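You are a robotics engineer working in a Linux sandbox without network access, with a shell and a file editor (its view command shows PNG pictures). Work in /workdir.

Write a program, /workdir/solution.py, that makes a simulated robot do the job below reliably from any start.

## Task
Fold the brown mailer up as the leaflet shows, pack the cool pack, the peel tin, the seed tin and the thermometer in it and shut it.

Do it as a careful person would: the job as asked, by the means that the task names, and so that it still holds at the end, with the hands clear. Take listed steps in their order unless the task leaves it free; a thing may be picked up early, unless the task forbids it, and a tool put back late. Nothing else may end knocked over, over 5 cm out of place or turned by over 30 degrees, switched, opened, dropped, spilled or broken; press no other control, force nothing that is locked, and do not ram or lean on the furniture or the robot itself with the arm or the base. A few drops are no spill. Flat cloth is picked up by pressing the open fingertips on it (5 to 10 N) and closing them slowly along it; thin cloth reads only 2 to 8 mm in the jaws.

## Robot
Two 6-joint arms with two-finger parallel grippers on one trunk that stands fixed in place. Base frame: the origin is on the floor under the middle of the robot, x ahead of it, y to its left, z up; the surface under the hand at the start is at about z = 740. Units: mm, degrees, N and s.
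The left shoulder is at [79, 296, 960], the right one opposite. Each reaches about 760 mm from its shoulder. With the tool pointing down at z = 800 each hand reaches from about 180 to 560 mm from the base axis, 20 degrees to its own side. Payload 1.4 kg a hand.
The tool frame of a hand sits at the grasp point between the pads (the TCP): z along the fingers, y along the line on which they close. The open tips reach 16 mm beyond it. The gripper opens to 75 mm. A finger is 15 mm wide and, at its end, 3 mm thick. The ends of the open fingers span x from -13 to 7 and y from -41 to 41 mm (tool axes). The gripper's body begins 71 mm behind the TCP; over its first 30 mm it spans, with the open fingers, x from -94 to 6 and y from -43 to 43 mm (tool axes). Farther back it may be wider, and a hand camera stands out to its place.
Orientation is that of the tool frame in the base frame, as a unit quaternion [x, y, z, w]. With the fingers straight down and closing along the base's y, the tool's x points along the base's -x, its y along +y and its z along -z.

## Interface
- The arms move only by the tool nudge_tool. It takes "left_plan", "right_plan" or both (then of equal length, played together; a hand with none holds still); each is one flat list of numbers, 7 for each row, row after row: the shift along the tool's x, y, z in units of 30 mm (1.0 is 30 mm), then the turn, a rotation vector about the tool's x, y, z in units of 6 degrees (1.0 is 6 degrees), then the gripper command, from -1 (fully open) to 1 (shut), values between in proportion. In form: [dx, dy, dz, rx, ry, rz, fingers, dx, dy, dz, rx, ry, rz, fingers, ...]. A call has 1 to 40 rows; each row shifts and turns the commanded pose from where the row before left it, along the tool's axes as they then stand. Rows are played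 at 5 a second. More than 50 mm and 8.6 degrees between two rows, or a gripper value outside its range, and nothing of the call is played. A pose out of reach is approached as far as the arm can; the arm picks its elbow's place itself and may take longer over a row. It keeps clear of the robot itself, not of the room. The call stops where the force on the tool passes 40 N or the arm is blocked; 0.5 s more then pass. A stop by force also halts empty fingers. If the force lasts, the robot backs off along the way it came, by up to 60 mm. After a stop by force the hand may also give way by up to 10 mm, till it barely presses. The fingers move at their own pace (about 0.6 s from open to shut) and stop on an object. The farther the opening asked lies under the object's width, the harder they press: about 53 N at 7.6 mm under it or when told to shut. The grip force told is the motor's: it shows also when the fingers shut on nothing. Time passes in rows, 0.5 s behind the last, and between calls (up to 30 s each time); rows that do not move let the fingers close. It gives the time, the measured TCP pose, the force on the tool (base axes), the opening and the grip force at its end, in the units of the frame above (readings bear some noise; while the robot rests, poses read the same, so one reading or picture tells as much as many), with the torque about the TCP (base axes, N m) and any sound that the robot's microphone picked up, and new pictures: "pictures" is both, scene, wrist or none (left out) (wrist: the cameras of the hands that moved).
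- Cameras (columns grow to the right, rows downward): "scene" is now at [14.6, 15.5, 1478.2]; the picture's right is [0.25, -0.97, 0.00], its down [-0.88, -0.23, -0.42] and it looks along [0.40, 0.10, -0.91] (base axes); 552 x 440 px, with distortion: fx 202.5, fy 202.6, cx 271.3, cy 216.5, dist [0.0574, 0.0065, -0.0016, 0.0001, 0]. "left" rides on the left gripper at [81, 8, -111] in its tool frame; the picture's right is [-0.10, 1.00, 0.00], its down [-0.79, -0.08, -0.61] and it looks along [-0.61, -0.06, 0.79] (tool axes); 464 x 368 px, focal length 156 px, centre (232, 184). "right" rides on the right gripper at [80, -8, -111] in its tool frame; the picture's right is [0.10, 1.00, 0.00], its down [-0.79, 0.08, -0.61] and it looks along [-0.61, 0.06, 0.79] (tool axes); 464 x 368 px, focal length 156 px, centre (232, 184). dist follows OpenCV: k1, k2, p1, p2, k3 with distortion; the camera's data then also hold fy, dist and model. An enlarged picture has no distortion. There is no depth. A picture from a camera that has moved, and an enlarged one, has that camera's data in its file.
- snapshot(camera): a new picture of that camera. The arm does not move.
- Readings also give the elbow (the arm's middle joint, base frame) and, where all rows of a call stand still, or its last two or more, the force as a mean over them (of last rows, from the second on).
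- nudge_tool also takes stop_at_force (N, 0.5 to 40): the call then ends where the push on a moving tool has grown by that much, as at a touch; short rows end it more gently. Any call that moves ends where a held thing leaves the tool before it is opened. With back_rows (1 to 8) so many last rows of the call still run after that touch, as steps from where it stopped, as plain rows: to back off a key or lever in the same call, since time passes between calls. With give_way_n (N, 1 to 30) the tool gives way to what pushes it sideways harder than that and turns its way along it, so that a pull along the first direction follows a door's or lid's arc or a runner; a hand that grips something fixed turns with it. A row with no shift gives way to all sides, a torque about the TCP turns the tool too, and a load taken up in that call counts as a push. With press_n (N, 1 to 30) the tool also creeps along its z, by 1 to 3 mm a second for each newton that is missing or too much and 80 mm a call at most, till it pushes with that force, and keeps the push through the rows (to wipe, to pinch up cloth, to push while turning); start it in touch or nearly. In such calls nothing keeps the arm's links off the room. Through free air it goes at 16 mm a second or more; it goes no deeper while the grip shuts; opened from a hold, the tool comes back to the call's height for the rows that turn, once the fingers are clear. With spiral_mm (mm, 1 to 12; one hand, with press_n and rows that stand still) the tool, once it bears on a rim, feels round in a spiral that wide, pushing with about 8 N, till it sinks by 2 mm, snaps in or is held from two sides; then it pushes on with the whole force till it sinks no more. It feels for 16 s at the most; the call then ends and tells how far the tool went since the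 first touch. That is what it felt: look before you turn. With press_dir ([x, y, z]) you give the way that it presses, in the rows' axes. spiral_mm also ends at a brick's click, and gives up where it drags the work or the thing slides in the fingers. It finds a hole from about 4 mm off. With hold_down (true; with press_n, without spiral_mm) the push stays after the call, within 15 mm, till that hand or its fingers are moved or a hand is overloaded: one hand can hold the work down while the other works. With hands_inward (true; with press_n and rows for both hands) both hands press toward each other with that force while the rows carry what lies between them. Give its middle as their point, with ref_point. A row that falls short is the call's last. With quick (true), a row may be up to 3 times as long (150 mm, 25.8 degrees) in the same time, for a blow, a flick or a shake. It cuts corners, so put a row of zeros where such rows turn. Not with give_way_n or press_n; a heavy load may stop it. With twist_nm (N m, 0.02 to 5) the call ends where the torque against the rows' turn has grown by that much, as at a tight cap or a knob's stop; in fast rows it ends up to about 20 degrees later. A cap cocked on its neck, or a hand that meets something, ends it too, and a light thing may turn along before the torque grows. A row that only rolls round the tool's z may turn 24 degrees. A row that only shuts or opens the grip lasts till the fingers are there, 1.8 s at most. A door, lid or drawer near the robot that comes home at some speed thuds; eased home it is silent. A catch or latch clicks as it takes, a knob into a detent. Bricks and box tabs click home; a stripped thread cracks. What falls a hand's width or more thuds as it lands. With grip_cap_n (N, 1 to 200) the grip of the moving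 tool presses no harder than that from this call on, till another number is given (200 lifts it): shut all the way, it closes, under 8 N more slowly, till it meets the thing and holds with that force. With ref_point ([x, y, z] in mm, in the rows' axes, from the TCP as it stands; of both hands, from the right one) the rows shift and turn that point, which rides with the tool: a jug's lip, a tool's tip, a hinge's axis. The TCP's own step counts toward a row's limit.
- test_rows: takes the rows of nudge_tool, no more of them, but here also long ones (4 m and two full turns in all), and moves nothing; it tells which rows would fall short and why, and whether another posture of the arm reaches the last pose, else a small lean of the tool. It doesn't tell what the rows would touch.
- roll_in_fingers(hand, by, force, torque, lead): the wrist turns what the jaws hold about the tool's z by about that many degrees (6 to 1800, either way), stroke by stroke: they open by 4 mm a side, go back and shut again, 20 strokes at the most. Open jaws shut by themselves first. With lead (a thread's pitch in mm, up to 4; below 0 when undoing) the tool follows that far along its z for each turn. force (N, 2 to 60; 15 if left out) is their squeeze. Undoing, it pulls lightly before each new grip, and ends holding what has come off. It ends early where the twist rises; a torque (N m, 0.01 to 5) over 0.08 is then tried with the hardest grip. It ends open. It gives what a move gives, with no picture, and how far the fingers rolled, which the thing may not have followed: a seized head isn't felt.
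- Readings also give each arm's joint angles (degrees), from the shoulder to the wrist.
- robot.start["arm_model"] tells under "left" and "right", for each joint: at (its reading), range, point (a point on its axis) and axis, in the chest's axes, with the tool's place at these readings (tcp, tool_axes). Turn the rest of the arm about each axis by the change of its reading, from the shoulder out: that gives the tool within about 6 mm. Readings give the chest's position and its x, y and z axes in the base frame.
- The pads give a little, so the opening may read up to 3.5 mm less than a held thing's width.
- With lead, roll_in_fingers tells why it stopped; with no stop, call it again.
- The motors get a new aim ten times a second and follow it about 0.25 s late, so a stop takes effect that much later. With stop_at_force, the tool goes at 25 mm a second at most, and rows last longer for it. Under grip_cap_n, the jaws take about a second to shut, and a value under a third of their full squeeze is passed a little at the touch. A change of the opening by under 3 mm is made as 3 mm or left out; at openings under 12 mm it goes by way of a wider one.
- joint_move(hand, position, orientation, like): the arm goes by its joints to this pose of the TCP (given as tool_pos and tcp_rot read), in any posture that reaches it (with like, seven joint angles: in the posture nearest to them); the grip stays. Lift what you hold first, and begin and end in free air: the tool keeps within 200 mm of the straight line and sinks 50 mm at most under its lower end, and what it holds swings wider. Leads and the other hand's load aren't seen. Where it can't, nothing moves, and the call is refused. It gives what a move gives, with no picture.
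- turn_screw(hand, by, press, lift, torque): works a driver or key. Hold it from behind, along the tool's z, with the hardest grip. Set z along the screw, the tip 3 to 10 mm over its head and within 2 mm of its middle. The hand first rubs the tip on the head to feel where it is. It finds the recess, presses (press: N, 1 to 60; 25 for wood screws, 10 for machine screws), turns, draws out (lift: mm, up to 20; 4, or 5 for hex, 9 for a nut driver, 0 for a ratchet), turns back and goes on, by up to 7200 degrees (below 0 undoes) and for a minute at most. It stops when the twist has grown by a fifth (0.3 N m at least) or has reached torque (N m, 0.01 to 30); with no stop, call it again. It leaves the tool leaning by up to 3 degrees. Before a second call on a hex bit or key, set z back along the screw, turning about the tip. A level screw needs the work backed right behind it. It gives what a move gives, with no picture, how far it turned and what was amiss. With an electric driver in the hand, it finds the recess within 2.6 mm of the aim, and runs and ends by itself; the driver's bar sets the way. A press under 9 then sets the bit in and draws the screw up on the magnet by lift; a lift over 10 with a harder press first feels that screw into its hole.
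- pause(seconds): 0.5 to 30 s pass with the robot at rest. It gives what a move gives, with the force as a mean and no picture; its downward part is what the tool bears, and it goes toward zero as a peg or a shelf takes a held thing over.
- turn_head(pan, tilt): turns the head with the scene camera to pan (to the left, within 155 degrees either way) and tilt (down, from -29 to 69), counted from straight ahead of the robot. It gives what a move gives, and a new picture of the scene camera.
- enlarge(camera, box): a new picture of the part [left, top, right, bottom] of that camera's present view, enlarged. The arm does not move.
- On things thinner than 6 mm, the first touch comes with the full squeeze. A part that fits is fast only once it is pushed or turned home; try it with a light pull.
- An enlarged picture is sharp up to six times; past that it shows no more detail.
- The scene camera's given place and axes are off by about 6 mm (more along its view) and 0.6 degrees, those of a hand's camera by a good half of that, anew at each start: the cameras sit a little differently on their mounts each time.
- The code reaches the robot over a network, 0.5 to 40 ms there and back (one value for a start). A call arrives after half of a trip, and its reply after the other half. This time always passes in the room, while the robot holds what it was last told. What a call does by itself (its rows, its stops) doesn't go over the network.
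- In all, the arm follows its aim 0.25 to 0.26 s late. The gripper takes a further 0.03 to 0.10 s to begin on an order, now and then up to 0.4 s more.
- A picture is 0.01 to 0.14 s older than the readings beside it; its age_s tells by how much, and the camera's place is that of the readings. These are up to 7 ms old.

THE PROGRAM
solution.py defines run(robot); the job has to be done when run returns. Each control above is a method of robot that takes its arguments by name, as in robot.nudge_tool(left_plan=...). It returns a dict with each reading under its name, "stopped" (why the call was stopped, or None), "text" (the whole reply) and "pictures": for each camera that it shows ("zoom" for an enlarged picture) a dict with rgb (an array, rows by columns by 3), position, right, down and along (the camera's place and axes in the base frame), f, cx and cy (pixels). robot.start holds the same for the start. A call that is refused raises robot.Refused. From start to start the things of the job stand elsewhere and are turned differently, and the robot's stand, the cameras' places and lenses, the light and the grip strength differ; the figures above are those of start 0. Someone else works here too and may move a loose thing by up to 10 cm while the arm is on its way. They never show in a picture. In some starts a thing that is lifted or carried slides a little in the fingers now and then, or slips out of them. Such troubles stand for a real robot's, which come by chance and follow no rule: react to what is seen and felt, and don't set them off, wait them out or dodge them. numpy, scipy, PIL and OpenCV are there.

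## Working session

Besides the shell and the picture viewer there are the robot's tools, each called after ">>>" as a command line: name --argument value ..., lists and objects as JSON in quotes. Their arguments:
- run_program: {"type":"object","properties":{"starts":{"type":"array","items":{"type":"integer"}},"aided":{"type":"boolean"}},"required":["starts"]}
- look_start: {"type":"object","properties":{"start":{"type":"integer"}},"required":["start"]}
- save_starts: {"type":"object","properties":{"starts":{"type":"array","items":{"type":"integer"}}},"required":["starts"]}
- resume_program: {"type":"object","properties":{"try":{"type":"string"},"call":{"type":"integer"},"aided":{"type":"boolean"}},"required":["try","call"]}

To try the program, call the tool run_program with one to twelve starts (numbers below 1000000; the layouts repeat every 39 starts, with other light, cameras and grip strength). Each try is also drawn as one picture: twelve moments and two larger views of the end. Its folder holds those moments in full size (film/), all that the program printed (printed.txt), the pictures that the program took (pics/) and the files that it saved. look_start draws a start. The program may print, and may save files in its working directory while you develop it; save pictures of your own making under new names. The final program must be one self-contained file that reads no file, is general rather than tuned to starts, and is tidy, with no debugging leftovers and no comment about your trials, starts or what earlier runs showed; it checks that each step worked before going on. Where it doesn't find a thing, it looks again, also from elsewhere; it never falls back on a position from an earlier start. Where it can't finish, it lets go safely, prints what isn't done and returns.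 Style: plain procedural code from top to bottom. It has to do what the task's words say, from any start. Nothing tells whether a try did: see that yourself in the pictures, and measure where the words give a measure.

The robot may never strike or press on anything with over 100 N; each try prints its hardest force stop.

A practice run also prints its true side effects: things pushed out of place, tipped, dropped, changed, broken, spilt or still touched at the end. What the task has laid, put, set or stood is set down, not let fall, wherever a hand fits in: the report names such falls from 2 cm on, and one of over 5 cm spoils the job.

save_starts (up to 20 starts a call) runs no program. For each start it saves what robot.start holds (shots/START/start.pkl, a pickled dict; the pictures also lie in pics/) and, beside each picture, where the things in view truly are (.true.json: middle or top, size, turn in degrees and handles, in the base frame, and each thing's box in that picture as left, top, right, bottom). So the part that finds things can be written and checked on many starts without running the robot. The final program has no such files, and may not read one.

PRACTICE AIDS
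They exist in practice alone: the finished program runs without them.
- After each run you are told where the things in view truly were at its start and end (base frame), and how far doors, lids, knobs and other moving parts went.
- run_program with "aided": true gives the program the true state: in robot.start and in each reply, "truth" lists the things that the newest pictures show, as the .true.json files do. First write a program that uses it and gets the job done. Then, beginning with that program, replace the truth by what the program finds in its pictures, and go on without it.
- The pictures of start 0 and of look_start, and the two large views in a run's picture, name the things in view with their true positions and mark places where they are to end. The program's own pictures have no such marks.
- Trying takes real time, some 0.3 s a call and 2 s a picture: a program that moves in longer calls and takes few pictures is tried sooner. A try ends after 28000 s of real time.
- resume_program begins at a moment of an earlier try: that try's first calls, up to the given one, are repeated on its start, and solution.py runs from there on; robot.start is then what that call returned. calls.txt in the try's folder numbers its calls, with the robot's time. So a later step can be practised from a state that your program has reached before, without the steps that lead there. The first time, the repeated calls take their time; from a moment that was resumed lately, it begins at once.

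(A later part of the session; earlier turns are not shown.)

>>> run_program --starts '[0]' --aided true

```text
start 0: the program ran to its end; ended at 3 s after 8 calls; force stops 0; side effects: none; picture: runs/003_start0/film.png
truly, at the start (base frame, mm): brown mailer middle [357.0, 28.0, 741.0], turned 11.0 degrees; cool pack middle [332.0, 492.0, 749.0], turned -48.0 degrees; brown mailer inside top [356.0, 32.0, 743.0], turned 11.0 degrees; peel tin middle [208.0, 375.0, 749.0], turned 32.0 degrees; seed tin middle [401.0, -174.0, 749.0], turned 23.0 degrees; thermometer middle [270.0, -282.0, 748.0], turned 95.0 degrees; brown mailer lid middle [323.0, 194.0, 741.0], turned to -0.0 degrees (shut 90.0, open 0.0); brown mailer front wall middle [373.0, -56.0, 741.0], turned to 0.0 degrees (shut 90.0, open 0.0); brown mailer tuck flap middle [307.0, 273.0, 741.0], turned to -0.0 degrees (shut 90.0, open 0.0); brown mailer left front ear middle [261.0, -77.0, 741.0], turned to -0.0 degrees (shut 90.0, open 0.0); brown mailer right lid wing middle [424.0, 215.0, 741.0], turned to 0.0 degrees (shut 90.0, open 0.0); brown mailer left lid wing middle [222.0, 174.0, 741.0], turned to 0.0 degrees (shut 90.0, open 0.0); brown mailer back wall middle [340.0, 112.0, 741.0], turned to -0.0 degrees (shut 90.0, open 0.0); brown mailer left outer wall middle [236.0, 4.0, 741.0], turned to -0.0 degrees (shut 90.0, open 0.0); brown mailer left wall top middle [205.0, -3.0, 741.0], turned to -0.0 degrees (shut 90.0, open 0.0); brown mailer right front ear middle [486.0, -32.0, 741.0], turned to -0.0 degrees (shut 90.0, open 0.0)
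truly, at the end (base frame, mm): brown mailer middle [357.0, 28.0, 741.0], turned 11.0 degrees; cool pack middle [332.0, 492.0, 749.0], turned -48.0 degrees; brown mailer inside top [356.0, 32.0, 743.0], turned 11.0 degrees; peel tin middle [208.0, 375.0, 749.0], turned 32.0 degrees; seed tin middle [401.0, -174.0, 749.0], turned 23.0 degrees; thermometer middle [270.0, -282.0, 748.0], turned 95.0 degrees; brown mailer tuck flap middle [307.0, 273.0, 741.0], turned to -0.0 degrees (shut 90.0, open 0.0); brown mailer left front ear middle [261.0, -77.0, 741.0], turned to -0.0 degrees (shut 90.0, open 0.0); brown mailer lid middle [323.0, 194.0, 741.0], turned to -0.0 degrees (shut 90.0, open 0.0); brown mailer right lid wing middle [424.0, 215.0, 741.0], turned to 0.0 degrees (shut 90.0, open 0.0); brown mailer front wall middle [373.0, -56.0, 741.0], turned to 0.0 degrees (shut 90.0, open 0.0); brown mailer left lid wing middle [222.0, 174.0, 741.0], turned to 0.0 degrees (shut 90.0, open 0.0); brown mailer right front ear middle [486.0, -32.0, 741.0], turned to -0.0 degrees (shut 90.0, open 0.0); brown mailer left outer wall middle [236.0, 4.0, 741.0], turned to -0.0 degrees (shut 90.0, open 0.0); brown mailer left wall top middle [205.0, -3.0, 741.0], turned to -0.0 degrees (shut 90.0, open 0.0); brown mailer left inner wall middle [174.0, -9.0, 741.0], turned to -0.0 degrees (shut 90.0, open 0.0)
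truly, parts that move: brown mailer lid turns from 90 (shut) to 0 (open) degrees: -0 at the start, -0 to -0 on the way, -0 at the end; brown mailer front wall turns from 90 (shut) to 0 (open) degrees: 0 at the start, 0 to 0 on the way, 0 at the end; brown mailer tuck flap turns from 90 (shut) to 0 (open) degrees: -0 at the start, -0 to -0 on the way, -0 at the end; brown mailer left front ear turns from 90 (shut) to 0 (open) degrees: -0 at the start, -0 to -0 on the way, -0 at the end; brown mailer right lid wing turns from 90 (shut) to 0 (open) degrees: 0 at the start, 0 to 0 on the way, 0 at the end; brown mailer left lid wing turns from 90 (shut) to 0 (open) degrees: 0 at the start, 0 to 0 on the way, 0 at the end; brown mailer back wall turns from 90 (shut) to 0 (open) degrees: -0 at the start, -0 to -0 on the way, -0 at the end; brown mailer left outer wall turns from 90 (shut) to 0 (open) degrees: -0 at the start, -0 to -0 on the way, -0 at the end
time: 1.6
left_tool_pos: [320.4, 451.0, 948.7]
left_tcp_rot: [-0.009, 1.0, 0.004, 0.003]
left_contact_force: [-4.5, -1.7, -1.9]
left_ft_torque: [0.02, -0.02, 0.06]
left_grip_width: 74.9
left_finger_force: 0.1
left_joint angles: [-26.4, 14.7, 0.0, 95.0, 69.7, 90.2, -25.4]
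left_elbow: [137.9, 339.2, 1215.1]
right_tool_pos: [330.2, -311.6, 949.0]
right_tcp_rot: [0.01, 1.0, -0.003, -0.002]
right_contact_force: [4.8, -0.1, 0.6]
right_ft_torque: [0.02, 0.05, -0.05]
right_grip_width: 74.9
right_finger_force: 0.0
right_joint angles: [-2.1, 9.8, 0.0, 101.0, 69.3, 90.3, -0.9]
right_elbow: [125.1, -302.0, 1220.1]
left joints allow a turn about the tool's z of: [90.0, -150.0]
right joints allow a turn about the tool's z of: [120.0, -120.0]
chest position: [-0.1, -0.2, 959.8]
chest axes: [[1.0, 0.0, 0.0], [0.0, 1.0, 0.0], [0.0, 0.0, 1.0]]
head pan, tilt: [14.4, 65.5]
time: 2.7
left_tool_pos: [320.4, 452.6, 948.4]
left_tcp_rot: [0.0, 1.0, 0.003, 0.003]
left_contact_force: [-5.8, -2.2, -1.8]
left_ft_torque: [0.09, 0.05, 0.04]
left_grip_width: 74.9
left_finger_force: 0.1
left_joint angles: [-26.6, 14.7, 0.0, 95.0, 69.7, 90.2, -26.6]
left_elbow: [137.9, 339.2, 1215.1]
right_tool_pos: [330.3, -313.5, 949.0]
right_tcp_rot: [0.0, 1.0, -0.002, -0.002]
right_contact_force: [4.1, 0.0, -0.3]
right_ft_torque: [-0.04, 0.04, -0.05]
right_grip_width: 74.9
right_finger_force: 0.1
right_joint angles: [-2.3, 9.8, 0.0, 101.0, 69.3, 90.2, -2.4]
right_elbow: [124.9, -303.0, 1220.0]
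chest position: [-0.1, -0.2, 959.8]
chest axes: [[1.0, 0.0, 0.0], [0.0, 1.0, 0.0], [0.0, 0.0, 1.0]]
head pan, tilt: [10.0, 54.9]
7.42 times; it has an f, cx and cy of its own
```

```bash
cd /workdir; ls -R runs; cat runs/003_start0/calls.txt
```

```text
runs:
003_start0

runs/003_start0:
calls.txt
film
film.png
pics
printed.txt
solution.py

runs/003_start0/film:
00_0s.png
01_0s.png
02_0s.png
03_3s.png
04_3s.png
05_3s.png
06_3s.png
07_3s.png
08_3s.png
09_3s.png
10_3s.png
11_3s.png

runs/003_start0/pics:
000_left.json
000_left.png
000_right.json
000_right.png
000_scene.json
000_scene.png
002_scene.json
002_scene.png
003_zoom.json
003_zoom.png
004_zoom.json
004_zoom.png
005_zoom.json
005_zoom.png
006_zoom.json
006_zoom.png
007_zoom.json
007_zoom.png
008_zoom.json
008_zoom.png
1 1.6 s nudge_tool
2 2.7 s turn_head
3 2.8 s enlarge
4 2.8 s enlarge
5 2.8 s enlarge
6 2.8 s enlarge
7 2.8 s enlarge
8 2.8 s enlarge
```

View /workdir/runs/003_start0/film.png

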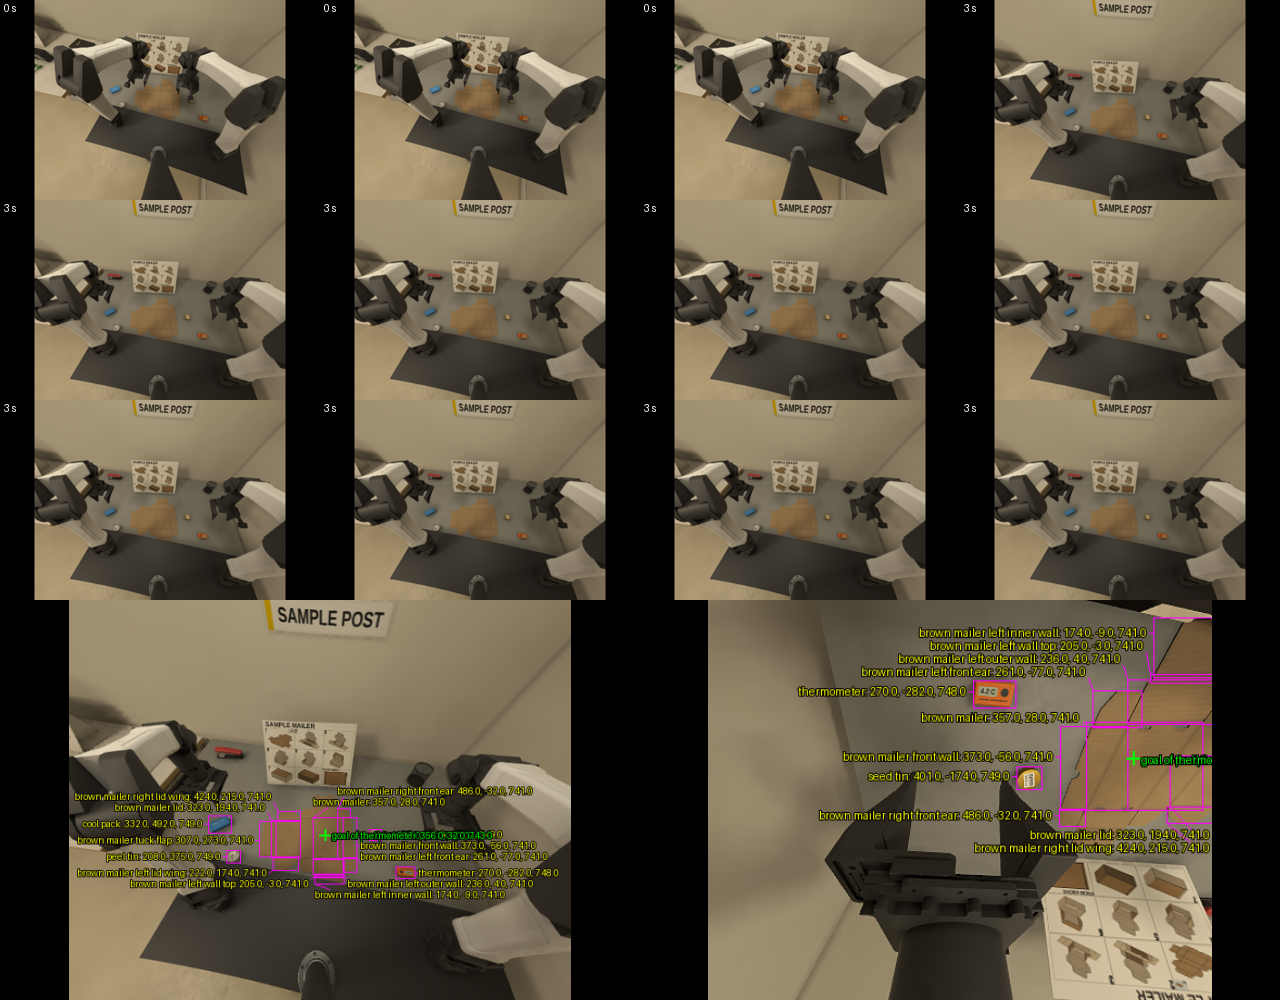

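View /workdir/runs/003_start0/pics/003_zoom.png

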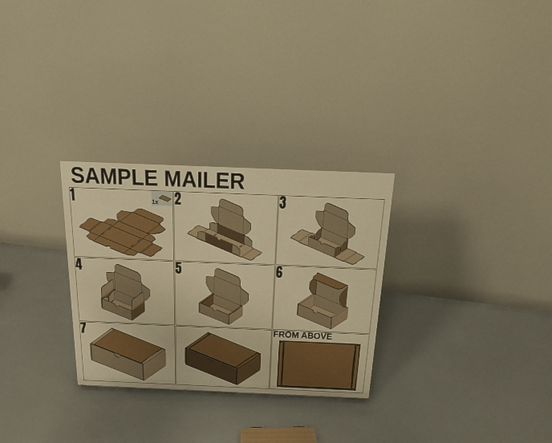

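View /workdir/runs/003_start0/pics/004_zoom.png

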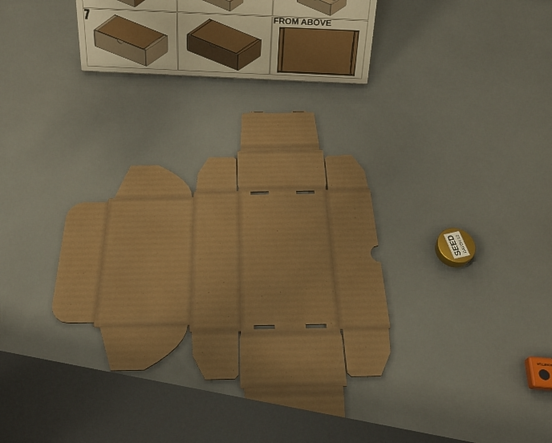

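```bash
cd /workdir; cat > solution.py <<'E'
import numpy as np, json
def run(robot):
    r=robot.nudge_tool(left_plan=[0,1.5,0,0,0,0,-1]*5, right_plan=[0,-1.6,0,0,0,0,-1]*5)
    r=robot.turn_head(pan=0,tilt=50)
    # right hand in front of leaflet
    r=robot.nudge_tool(right_plan=[-0.5,1.2,0,0,-0.0,0,-1]*10, pictures='wrist')
    print(r['text'])
    print(json.dumps(r['truth']))
    r=robot.nudge_tool(right_plan=[0,0,0,0,-0.7,0,-1]*8, pictures='wrist')
    print(r['text'])
    r=robot.nudge_tool(right_plan=[0,0,0,0,1.4,0,-1]*8, pictures='both')
    print(r['text'])
    print(json.dumps(r['truth']))
    for b in [[100,0,364,200],[130,20,260,120],[200,20,330,120]]:
        robot.enlarge(camera='right',box=b)
E
```

```text
(no output)
```

>>> run_program --starts '[0]' --aided true

```text
start 0: the program ran to its end; ended at 8 s after 8 calls; force stops 0; side effects: none; picture: runs/004_start0/film.png
truly, at the start (base frame, mm): brown mailer middle [357.0, 28.0, 741.0], turned 11.0 degrees; cool pack middle [332.0, 492.0, 749.0], turned -48.0 degrees; brown mailer inside top [356.0, 32.0, 743.0], turned 11.0 degrees; peel tin middle [208.0, 375.0, 749.0], turned 32.0 degrees; seed tin middle [401.0, -174.0, 749.0], turned 23.0 degrees; thermometer middle [270.0, -282.0, 748.0], turned 95.0 degrees; brown mailer lid middle [323.0, 194.0, 741.0], turned to -0.0 degrees (shut 90.0, open 0.0); brown mailer front wall middle [373.0, -56.0, 741.0], turned to 0.0 degrees (shut 90.0, open 0.0); brown mailer tuck flap middle [307.0, 273.0, 741.0], turned to -0.0 degrees (shut 90.0, open 0.0); brown mailer left front ear middle [261.0, -77.0, 741.0], turned to -0.0 degrees (shut 90.0, open 0.0); brown mailer right lid wing middle [424.0, 215.0, 741.0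], turned to 0.0 degrees (shut 90.0, open 0.0); brown mailer left lid wing middle [222.0, 174.0, 741.0], turned to 0.0 degrees (shut 90.0, open 0.0); brown mailer back wall middle [340.0, 112.0, 741.0], turned to -0.0 degrees (shut 90.0, open 0.0); brown mailer left outer wall middle [236.0, 4.0, 741.0], turned to -0.0 degrees (shut 90.0, open 0.0); brown mailer left wall top middle [205.0, -3.0, 741.0], turned to -0.0 degrees (shut 90.0, open 0.0); brown mailer right front ear middle [486.0, -32.0, 741.0], turned to -0.0 degrees (shut 90.0, open 0.0)
truly, at the end (base frame, mm): brown mailer middle [357.0, 28.0, 741.0], turned 11.0 degrees; cool pack middle [332.0, 492.0, 749.0], turned -48.0 degrees; brown mailer inside top [356.0, 32.0, 743.0], turned 11.0 degrees; peel tin middle [208.0, 375.0, 749.0], turned 32.0 degrees; seed tin middle [401.0, -174.0, 749.0], turned 23.0 degrees; thermometer middle [270.0, -282.0, 748.0], turned 95.0 degrees; brown mailer front wall middle [373.0, -56.0, 741.0], turned to 0.0 degrees (shut 90.0, open 0.0); brown mailer right front ear middle [486.0, -32.0, 741.0], turned to -0.0 degrees (shut 90.0, open 0.0); brown mailer right outer wall middle [477.0, 52.0, 741.0], turned to -0.0 degrees (shut 90.0, open 0.0); brown mailer right wall top middle [508.0, 59.0, 741.0], turned to 0.0 degrees (shut 90.0, open 0.0); brown mailer left front ear middle [261.0, -77.0, 741.0], turned to -0.0 degrees (shut 90.0, open 0.0); brown mailer tuck flap middle [307.0, 273.0, 741.0], turned to -0.0 degrees (shut 90.0, open 0.0); brown mailer right inner wall middle [539.0, 65.0, 741.0], turned to 0.0 degrees (shut 90.0, open 0.0); brown mailer left outer wall middle [236.0, 4.0, 741.0], turned to -0.0 degrees (shut 90.0, open 0.0); brown mailer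 back wall middle [340.0, 112.0, 741.0], turned to -0.0 degrees (shut 90.0, open 0.0); brown mailer right back ear middle [452.0, 133.0, 741.0], turned to 0.0 degrees (shut 90.0, open 0.0)
truly, parts that move: brown mailer lid turns from 90 (shut) to 0 (open) degrees: -0 at the start, -0 to -0 on the way, -0 at the end; brown mailer front wall turns from 90 (shut) to 0 (open) degrees: 0 at the start, 0 to 0 on the way, 0 at the end; brown mailer tuck flap turns from 90 (shut) to 0 (open) degrees: -0 at the start, -0 to -0 on the way, -0 at the end; brown mailer left front ear turns from 90 (shut) to 0 (open) degrees: -0 at the start, -0 to -0 on the way, -0 at the end; brown mailer right lid wing turns from 90 (shut) to 0 (open) degrees: 0 at the start, 0 to 0 on the way, 0 at the end; brown mailer left lid wing turns from 90 (shut) to 0 (open) degrees: 0 at the start, 0 to 0 on the way, 0 at the end; brown mailer back wall turns from 90 (shut) to 0 (open) degrees: -0 at the start, -0 to -0 on the way, -0 at the end; brown mailer left outer wall turns from 90 (shut) to 0 (open) degrees: -0 at the start, -0 to -0 on the way, -0 at the end
[142.0, 86.0], "yaw": 11.0}, {"name": "peel tin", "centre": [208.0, 375.0, 749.0], "size": [46.0, 46.0, 18.0], "yaw": 32.0, "tilt": 0, "foot_top_z": [740.0, 758.0]}, {"name": "seed tin", "centre": [401.0, -174.0, 749.0], "size": [46.0, 46.0, 18.0], "yaw": 23.0, "tilt": 0, "foot_top_z": [740.0, 758.0]}, {"name": "thermometer", "centre": [270.0, -282.0, 748.0], "size": [60.0, 32.0, 16.0], "yaw": 95.0, "tilt": 0, "foot_top_z": [740.0, 756.0]}, {"name": "brown mailer front wall", "centre": [373.0, -56.0, 741.0], "moves": "turns", "axis": [-0.98, -0.2, 0.0], "pivot": [368.0, -27.0, 741.0], "now": 0.0, "shut_open": [90.0, 0.0]}, {"name": "brown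 mailer right front ear", "centre": [486.0, -32.0, 741.0], "handles": [[504.0, -24.0, 741.0]], "moves": "turns", "axis": [0.2, -0.98, 0.0], "pivot": [462.0, -39.0, 741.0], "now": -0.0, "shut_open": [90.0, 0.0]}, {"name": "brown mailer right outer wall", "centre": [477.0, 52.0, 741.0], "moves": "turns", "axis": [0.2, -0.98, 0.0], "pivot": [448.0, 46.0, 741.0], "now": -0.0, "shut_open": [90.0, 0.0]}, {"name": "brown mailer right wall top", "centre": [508.0, 59.0, 741.0], "moves": "turns", "axis": [0.2, -0.98, 0.0], "pivot": [505.0, 58.0, 741.0], "now": 0.0, "shut_open": [90.0, 0.0]}, {"name": "brown mailer left front ear", "centre": [261.0, -77.0, 741.0], "handles": [[241.0, -77.0, 741.0]], "moves": "turns", "axis": [-0.2, 0.98, 0.0], "pivot": [286.0, -74.0, 741.0], "now": -0.0, "shut_open": [90.0, 0.0]}, {"name": "brown mailer tuck flap", "centre": [307.0, 273.0, 741.0], "handles": [[304.0, 290.0, 741.0]], "moves": "turns", "axis": [0.98, 0.2, 0.0], "pivot": [312.0, 248.0, 741.0], "now": -0.0, "shut_open": [90.0, 0.0]}, {"name": "brown mailer right inner wall", "centre": [539.0, 65.0, 741.0], "handles": [[560.0, 69.0, 741.0]], "moves": "turns", "axis": [0.2, -0.98, 0.0], "pivot": [512.0, 59.0, 741.0], "now": 0.0, "shut_open": [90.0, 0.0]}, {"name": "brown mailer left outer wall", "centre": [236.0, 4.0, 741.0], "moves": "turns", "axis": [-0.2, 0.98, 0.0], "pivot": [265.0, 9.0, 741.0], "now": -0.0, "shut_open": [90.0, 0.0]}, {"name": "brown mailer back wall", "centre": [340.0, 112.0, 741.0], "moves": "turns", "axis": [0.98, 0.2, 0.0], "pivot": [345.0, 83.0, 741.0], "now": -0.0, "shut_open": [90.0, 0.0]}, {"name": "brown mailer right back ear", "centre": [452.0, 133.0, 741.0], "handles": [[472.0, 133.0, 741.0]], "moves": "turns", "axis": [0.2, -0.98, 0.0], "pivot": [428.0, 130.0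, 741.0], "now": 0.0, "shut_open": [90.0, 0.0]}]
```

```bash
cd /workdir; ls runs/004_start0/pics; head -c 3000 runs/004_start0/printed.txt
```

```text
000_left.json
000_left.png
000_right.json
000_right.png
000_scene.json
000_scene.png
002_scene.json
002_scene.png
003_right.json
003_right.png
004_right.json
004_right.png
005_right.json
005_right.png
005_scene.json
005_scene.png
006_zoom.json
006_zoom.png
007_zoom.json
007_zoom.png
008_zoom.json
008_zoom.png
time: 4.7
left_tool_pos: [320.8, 452.7, 948.6]
left_tcp_rot: [0.0, 1.0, 0.003, 0.004]
left_contact_force: [-4.6, -1.5, -1.0]
left_ft_torque: [0.07, -0.02, 0.06]
left_grip_width: 74.9
left_finger_force: 0.1
left_joint angles: [-26.6, 14.8, 0.0, 94.9, 69.7, 90.1, -26.6]
left_elbow: [137.9, 339.2, 1215.1]
right_tool_pos: [426.2, -76.0, 952.0]
right_tcp_rot: [-0.011, 1.0, 0.008, 0.013]
right_contact_force: [-2.0, -1.3, 0.2]
right_ft_torque: [0.11, -0.09, 0.04]
right_grip_width: 74.9
right_finger_force: 0.1
right_joint angles: [28.7, 47.3, 0.0, 44.1, 86.8, 89.9, 27.5]
right_elbow: [248.1, -197.1, 1139.0]
right hand out of reach, approached as far as the arm can: row 7 (row 7: joint 4 at its end (1 is at the shoulder); short by 20.0 mm and 0.0 degrees)
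right joints allow a turn about the tool's z of: [90.0, -10.0]
chest position: [-0.1, -0.2, 959.8]
chest axes: [[1.0, 0.0001, 0.0], [-0.0001, 1.0, 0.0], [0.0, 0.0, 1.0]]
head pan, tilt: [0.0, 50.0]
[{"name": "brown mailer", "centre": [357.0, 28.0, 741.0], "size": [186.0, 113.0, 3.0], "yaw": 11.0, "tilt": 0, "foot_top_z": [740.0, 743.0]}, {"name": "cool pack", "centre": [332.0, 492.0, 749.0], "size": [84.0, 50.0, 18.0], "yaw": -48.0, "tilt": 0, "foot_top_z": [740.0, 758.0]}, {"name": "brown mailer inside", "top": [356.0, 32.0, 743.0], "size": [142.0, 86.0], "yaw": 11.0}, {"name": "peel tin", "centre": [208.0, 375.0, 749.0], "size": [46.0, 46.0, 18.0], "yaw": 32.0, "tilt": 0, "foot_top_z": [740.0, 758.0]}, {"name": "seed tin", "centre": [401.0, -174.0, 749.0], "size": [46.0, 46.0, 18.0], "yaw": 23.0, "tilt": 0, "foot_top_z": [740.0, 758.0]}, {"name": "thermometer", "centre": [270.0, -282.0, 748.0], "size": [60.0, 32.0, 16.0], "yaw": 95.0, "tilt": 0, "foot_top_z": [740.0, 756.0]}, {"name": "brown mailer front wall", "centre": [373.0, -56.0, 741.0], "moves": "turns", "axis": [-0.98, -0.2, 0.0], "pivot": [368.0, -27.0, 741.0], "now": 0.0, "shut_open": [90.0, 0.0]}, {"name": "brown mailer right front ear", "centre": [486.0, -32.0, 741.0], "handles": [[504.0, -24.0, 741.0]], "moves": "turns", "axis": [0.2, -0.98, 0.0], "pivot": [462.0, -39.0, 741.0], "now": -0.0, "shut_open": [90.0, 0.0]}, {"name": "brown mailer right outer wall", "centre": [477.0, 52.0, 741.0], "moves": "turns", "axis": [0.2, -0.98, 0.0], "pivot": [448.0, 46.0, 741.0], "now": -0.0, "shut_open": [90.0, 0.0]}, {"name": "brown mailer right wall top", "centre": [508.0, 59.0, 741.0], "moves": "turns", "axis": [0.2, -0.98, 0.0], "pivot": [505.0, 58.0, 741.0], "now": 0.0, "shut_open": [90.0, 0.0]}, {"name": "brown mailer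 left front ear", "centre": [261.0, -77.0, 741.0], "handles": [[241.0, -77.0, 741.0]], "moves": "turns", "axis": [-0.2, 0.98, 0.0], "pivot": [286.0, -74.0, 741.0], "now": -0.0, "shut_open": [90.0, 0.0]}, {"name": "brown mailer tuck flap", "centre": [307.0, 273.0, 741.0], "handles": [[304.0, 290.0, 741.0]], "moves": "turns", "axis": [0.98, 0.2, 0.0], "pivot": [312.0, 248.0, 741.0], "now": -0.0, "shut_open": [90.0, 0.0]}, {"name": "brow
```

View /workdir/runs/004_start0/film.png

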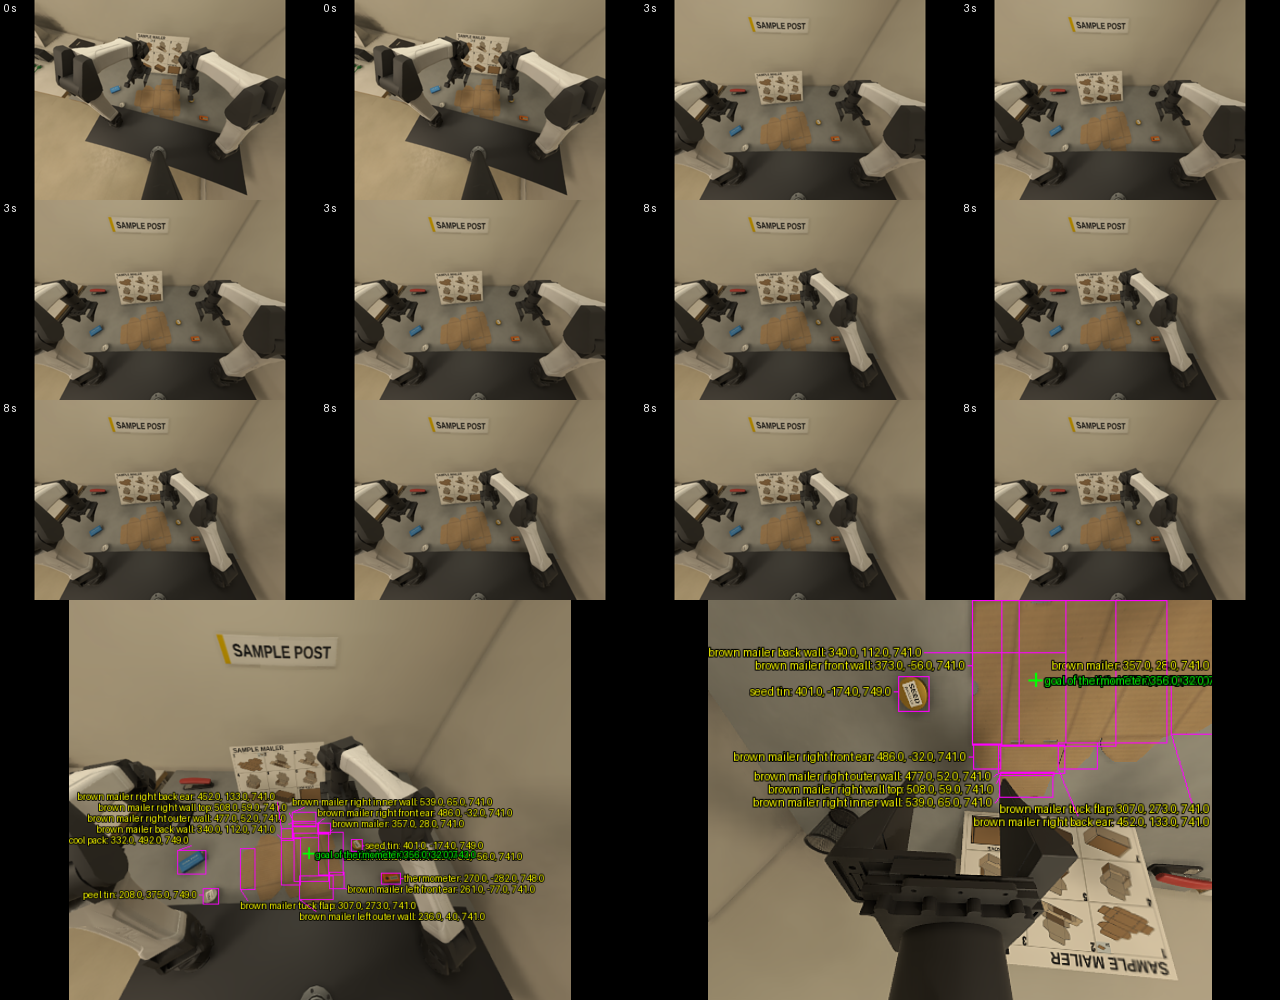

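```bash
cd /workdir; cat > solution.py <<'E'
import numpy as np, json
from scipy.spatial.transform import Rotation as Rot
def go(robot,r,hand,p,R,g=-1,**k):
    p0=np.array(r[hand+'_tool_pos']);R0=Rot.from_quat(r[hand+'_tcp_rot'])
    rv=(R0.inv()*R).as_rotvec()
    n=int(max(np.linalg.norm(p-p0)/30,np.degrees(np.linalg.norm(rv))/6,1))+1
    rows=[]
    for i in range(n):
        Ri=R0*Rot.from_rotvec(rv*i/n)
        rows+=list(Ri.inv().apply((p-p0)/n)/30)+list(np.degrees(rv)/n/6)+[g]
    return robot.nudge_tool(**{hand+'_plan':rows},**k)
def run(robot):
    r=robot.nudge_tool(left_plan=[0,1.5,0,0,0,0,-1]*5)
    D=Rot.from_quat([0,1,0,0])
    r=go(robot,r,'right',np.array([500,40,1000.]),Rot.from_euler('z',25,degrees=True)*Rot.from_euler('y',-45,degrees=True)*D,pictures='both')
    print(r['text'])
    for b in [[100,0,364,200],[130,20,260,120],[200,20,330,120],[130,90,260,190],[200,90,330,190]]:
        robot.enlarge(camera='right',box=b)
E
```

```text
(no output)
```

>>> run_program --starts '[0]'

```text
start 0: the program ran to its end; ended at 4 s after 7 calls; force stops 0; side effects: none; picture: runs/005_start0/film.png
truly, at the start (base frame, mm): brown mailer middle [357.0, 28.0, 741.0], turned 11.0 degrees; cool pack middle [332.0, 492.0, 749.0], turned -48.0 degrees; brown mailer inside top [356.0, 32.0, 743.0], turned 11.0 degrees; peel tin middle [208.0, 375.0, 749.0], turned 32.0 degrees; seed tin middle [401.0, -174.0, 749.0], turned 23.0 degrees; thermometer middle [270.0, -282.0, 748.0], turned 95.0 degrees; brown mailer lid middle [323.0, 194.0, 741.0], turned to -0.0 degrees (shut 90.0, open 0.0); brown mailer front wall middle [373.0, -56.0, 741.0], turned to 0.0 degrees (shut 90.0, open 0.0); brown mailer tuck flap middle [307.0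, 273.0, 741.0], turned to -0.0 degrees (shut 90.0, open 0.0); brown mailer left front ear middle [261.0, -77.0, 741.0], turned to -0.0 degrees (shut 90.0, open 0.0); brown mailer right lid wing middle [424.0, 215.0, 741.0], turned to 0.0 degrees (shut 90.0, open 0.0); brown mailer left lid wing middle [222.0, 174.0, 741.0], turned to 0.0 degrees (shut 90.0, open 0.0); brown mailer back wall middle [340.0, 112.0, 741.0], turned to -0.0 degrees (shut 90.0, open 0.0); brown mailer left outer wall middle [236.0, 4.0, 741.0], turned to -0.0 degrees (shut 90.0, open 0.0); brown mailer left wall top middle [205.0, -3.0, 741.0], turned to -0.0 degrees (shut 90.0, open 0.0); brown mailer right front ear middle [486.0, -32.0, 741.0], turned to -0.0 degrees (shut 90.0, open 0.0)
truly, at the end (base frame, mm): brown mailer middle [357.0, 28.0, 741.0], turned 11.0 degrees; cool pack middle [332.0, 492.0, 749.0], turned -48.0 degrees; brown mailer inside top [356.0, 32.0, 743.0], turned 11.0 degrees; peel tin middle [208.0, 375.0, 749.0], turned 32.0 degrees; seed tin middle [401.0, -174.0, 749.0], turned 23.0 degrees; thermometer middle [270.0, -282.0, 748.0], turned 95.0 degrees; brown mailer right wall top middle [508.0, 59.0, 741.0], turned to 0.0 degrees (shut 90.0, open 0.0); brown mailer right outer wall middle [477.0, 52.0, 741.0], turned to -0.0 degrees (shut 90.0, open 0.0); brown mailer right inner wall middle [539.0, 65.0, 741.0], turned to 0.0 degrees (shut 90.0, open 0.0); brown mailer right front ear middle [486.0, -32.0, 741.0], turned to -0.0 degrees (shut 90.0, open 0.0); brown mailer right back ear middle [452.0, 133.0, 741.0], turned to 0.0 degrees (shut 90.0, open 0.0); brown mailer tuck flap middle [307.0, 273.0, 741.0], turned to -0.0 degrees (shut 90.0, open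 0.0); brown mailer front wall middle [373.0, -56.0, 741.0], turned to 0.0 degrees (shut 90.0, open 0.0); leaflet middle [710.0, 171.0, 873.0], turned -83.0 degrees; brown mailer back wall middle [340.0, 112.0, 741.0], turned to -0.0 degrees (shut 90.0, open 0.0); brown mailer right lid wing middle [424.0, 215.0, 741.0], turned to 0.0 degrees (shut 90.0, open 0.0)
truly, parts that move: brown mailer lid turns from 90 (shut) to 0 (open) degrees: -0 at the start, -0 to -0 on the way, -0 at the end; brown mailer front wall turns from 90 (shut) to 0 (open) degrees: 0 at the start, 0 to 0 on the way, 0 at the end; brown mailer tuck flap turns from 90 (shut) to 0 (open) degrees: -0 at the start, -0 to -0 on the way, -0 at the end; brown mailer left front ear turns from 90 (shut) to 0 (open) degrees: -0 at the start, -0 to -0 on the way, -0 at the end; brown mailer right lid wing turns from 90 (shut) to 0 (open) degrees: 0 at the start, 0 to 0 on the way, 0 at the end; brown mailer left lid wing turns from 90 (shut) to 0 (open) degrees: 0 at the start, 0 to 0 on the way, 0 at the end; brown mailer back wall turns from 90 (shut) to 0 (open) degrees: -0 at the start, -0 to -0 on the way, -0 at the end; brown mailer left outer wall turns from 90 (shut) to 0 (open) degrees: -0 at the start, -0 to -0 on the way, -0 at the end
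time: 3.9
left_tool_pos: [320.8, 452.7, 948.7]
left_tcp_rot: [0.0, 1.0, 0.004, 0.004]
left_contact_force: [-3.9, -2.2, -2.2]
left_ft_torque: [0.03, 0.0, 0.08]
left_grip_width: 74.9
left_finger_force: 0.2
left_joint angles: [-26.5, 14.8, 0.0, 94.8, 69.7, 90.2, -26.5]
left_elbow: [137.9, 339.2, 1215.1]
right_tool_pos: [495.6, 37.4, 995.0]
right_tcp_rot: [-0.196, 0.908, 0.084, 0.359]
right_contact_force: [-6.8, -6.6, -2.1]
right_ft_torque: [0.01, 0.1, -0.01]
right_grip_width: 74.9
right_finger_force: 0.0
right_joint angles: [39.8, 34.6, 0.0, 63.8, 39.2, 99.9, 11.6]
right_elbow: [191.0, -191.1, 1177.0]
right joints allow a turn about the tool's z of: [110.0, -130.0]
chest position: [-0.1, -0.2, 959.8]
chest axes: [[1.0, 0.0, 0.0], [0.0, 1.0, 0.0], [0.0, 0.0, 1.0]]
head pan, tilt: [14.4, 65.5]
```

```bash
cd /workdir; mkdir -p tmp; cat > mont.py <<'E'
import sys,cv2,numpy as np
# usage: mont.py out cols scale [r] files...
out=sys.argv[1];cols=int(sys.argv[2]);sc=float(sys.argv[3]);fs=sys.argv[4:]
rot=False
if fs[0]=='r': rot=True;fs=fs[1:]
ims=[]
for f in fs:
    im=cv2.imread(f)
    if rot: im=im[::-1,::-1].copy()
    im=cv2.resize(im,None,fx=sc,fy=sc,interpolation=cv2.INTER_AREA if sc<1 else cv2.INTER_CUBIC)
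    cv2.putText(im,f.split('/')[-1][:-4],(3,14),0,0.5,(0,255,255),1)
    ims.append(im)
h=max(i.shape[0] for i in ims);w=max(i.shape[1] for i in ims)
rows=(len(ims)+cols-1)//cols
M=np.zeros((rows*h,cols*w,3),np.uint8)
for k,i in enumerate(ims): M[k//cols*h:k//cols*h+i.shape[0],k%cols*w:k%cols*w+i.shape[1]]=i
cv2.imwrite(out,M)
E
python3 mont.py tmp/m.png 3 1 r runs/005_start0/pics/002_right.png runs/005_start0/pics/*zoom.png
```

```text
(no output)
```

View /workdir/tmp/m.png

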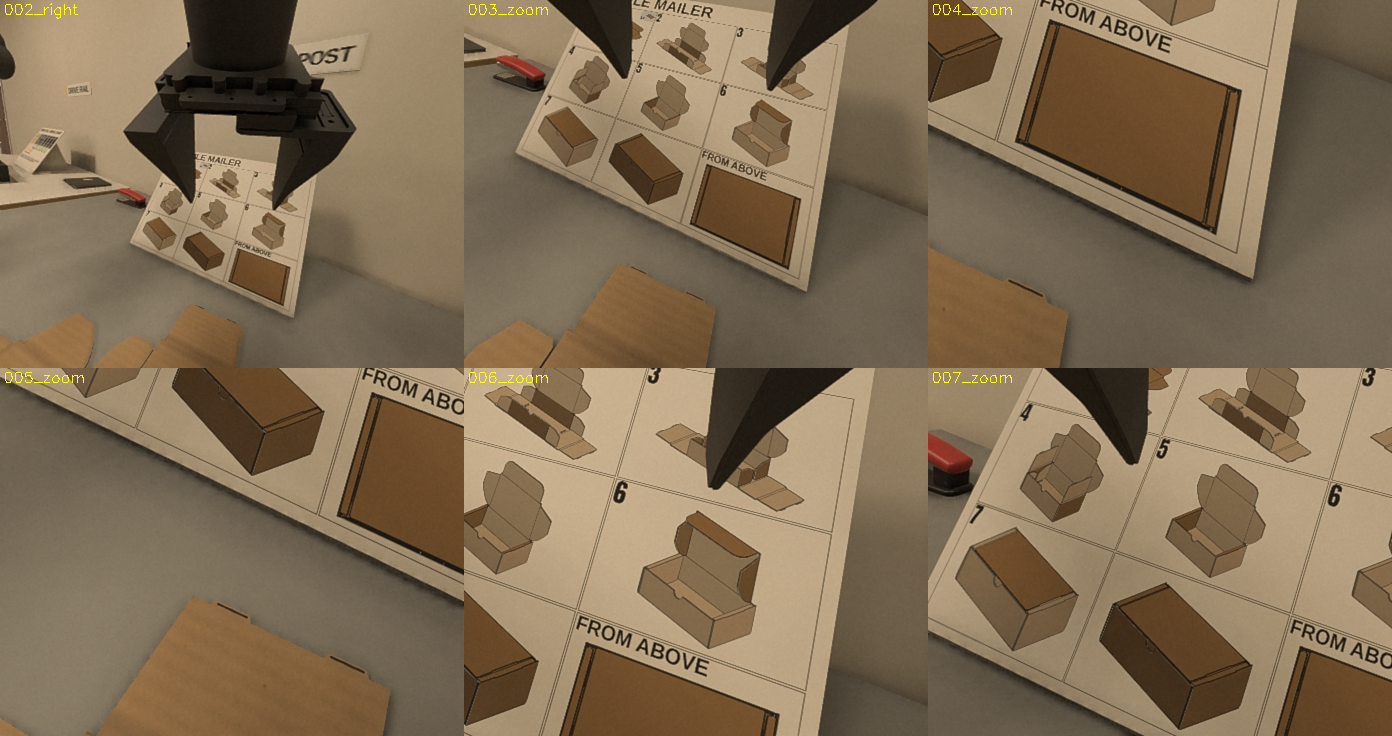

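```bash
cd /workdir; python3 - <<'E'
import cv2,numpy as np
for name,rng in (('a',range(0,20)),('b',range(20,39))):
    ims=[]
    for s in rng:
        im=cv2.imread(f'shots/{s}/pics/000_scene.png')[60:340,100:450].copy()
        cv2.putText(im,str(s),(3,14),0,0.5,(0,255,255),1); ims.append(im)
    while len(ims)<20: ims.append(ims[0]*0)
    cv2.imwrite(f'tmp/{name}.png',np.vstack([np.hstack(ims[i*5:i*5+5]) for i in range(4)]))
E
```

```text
(no output)
```

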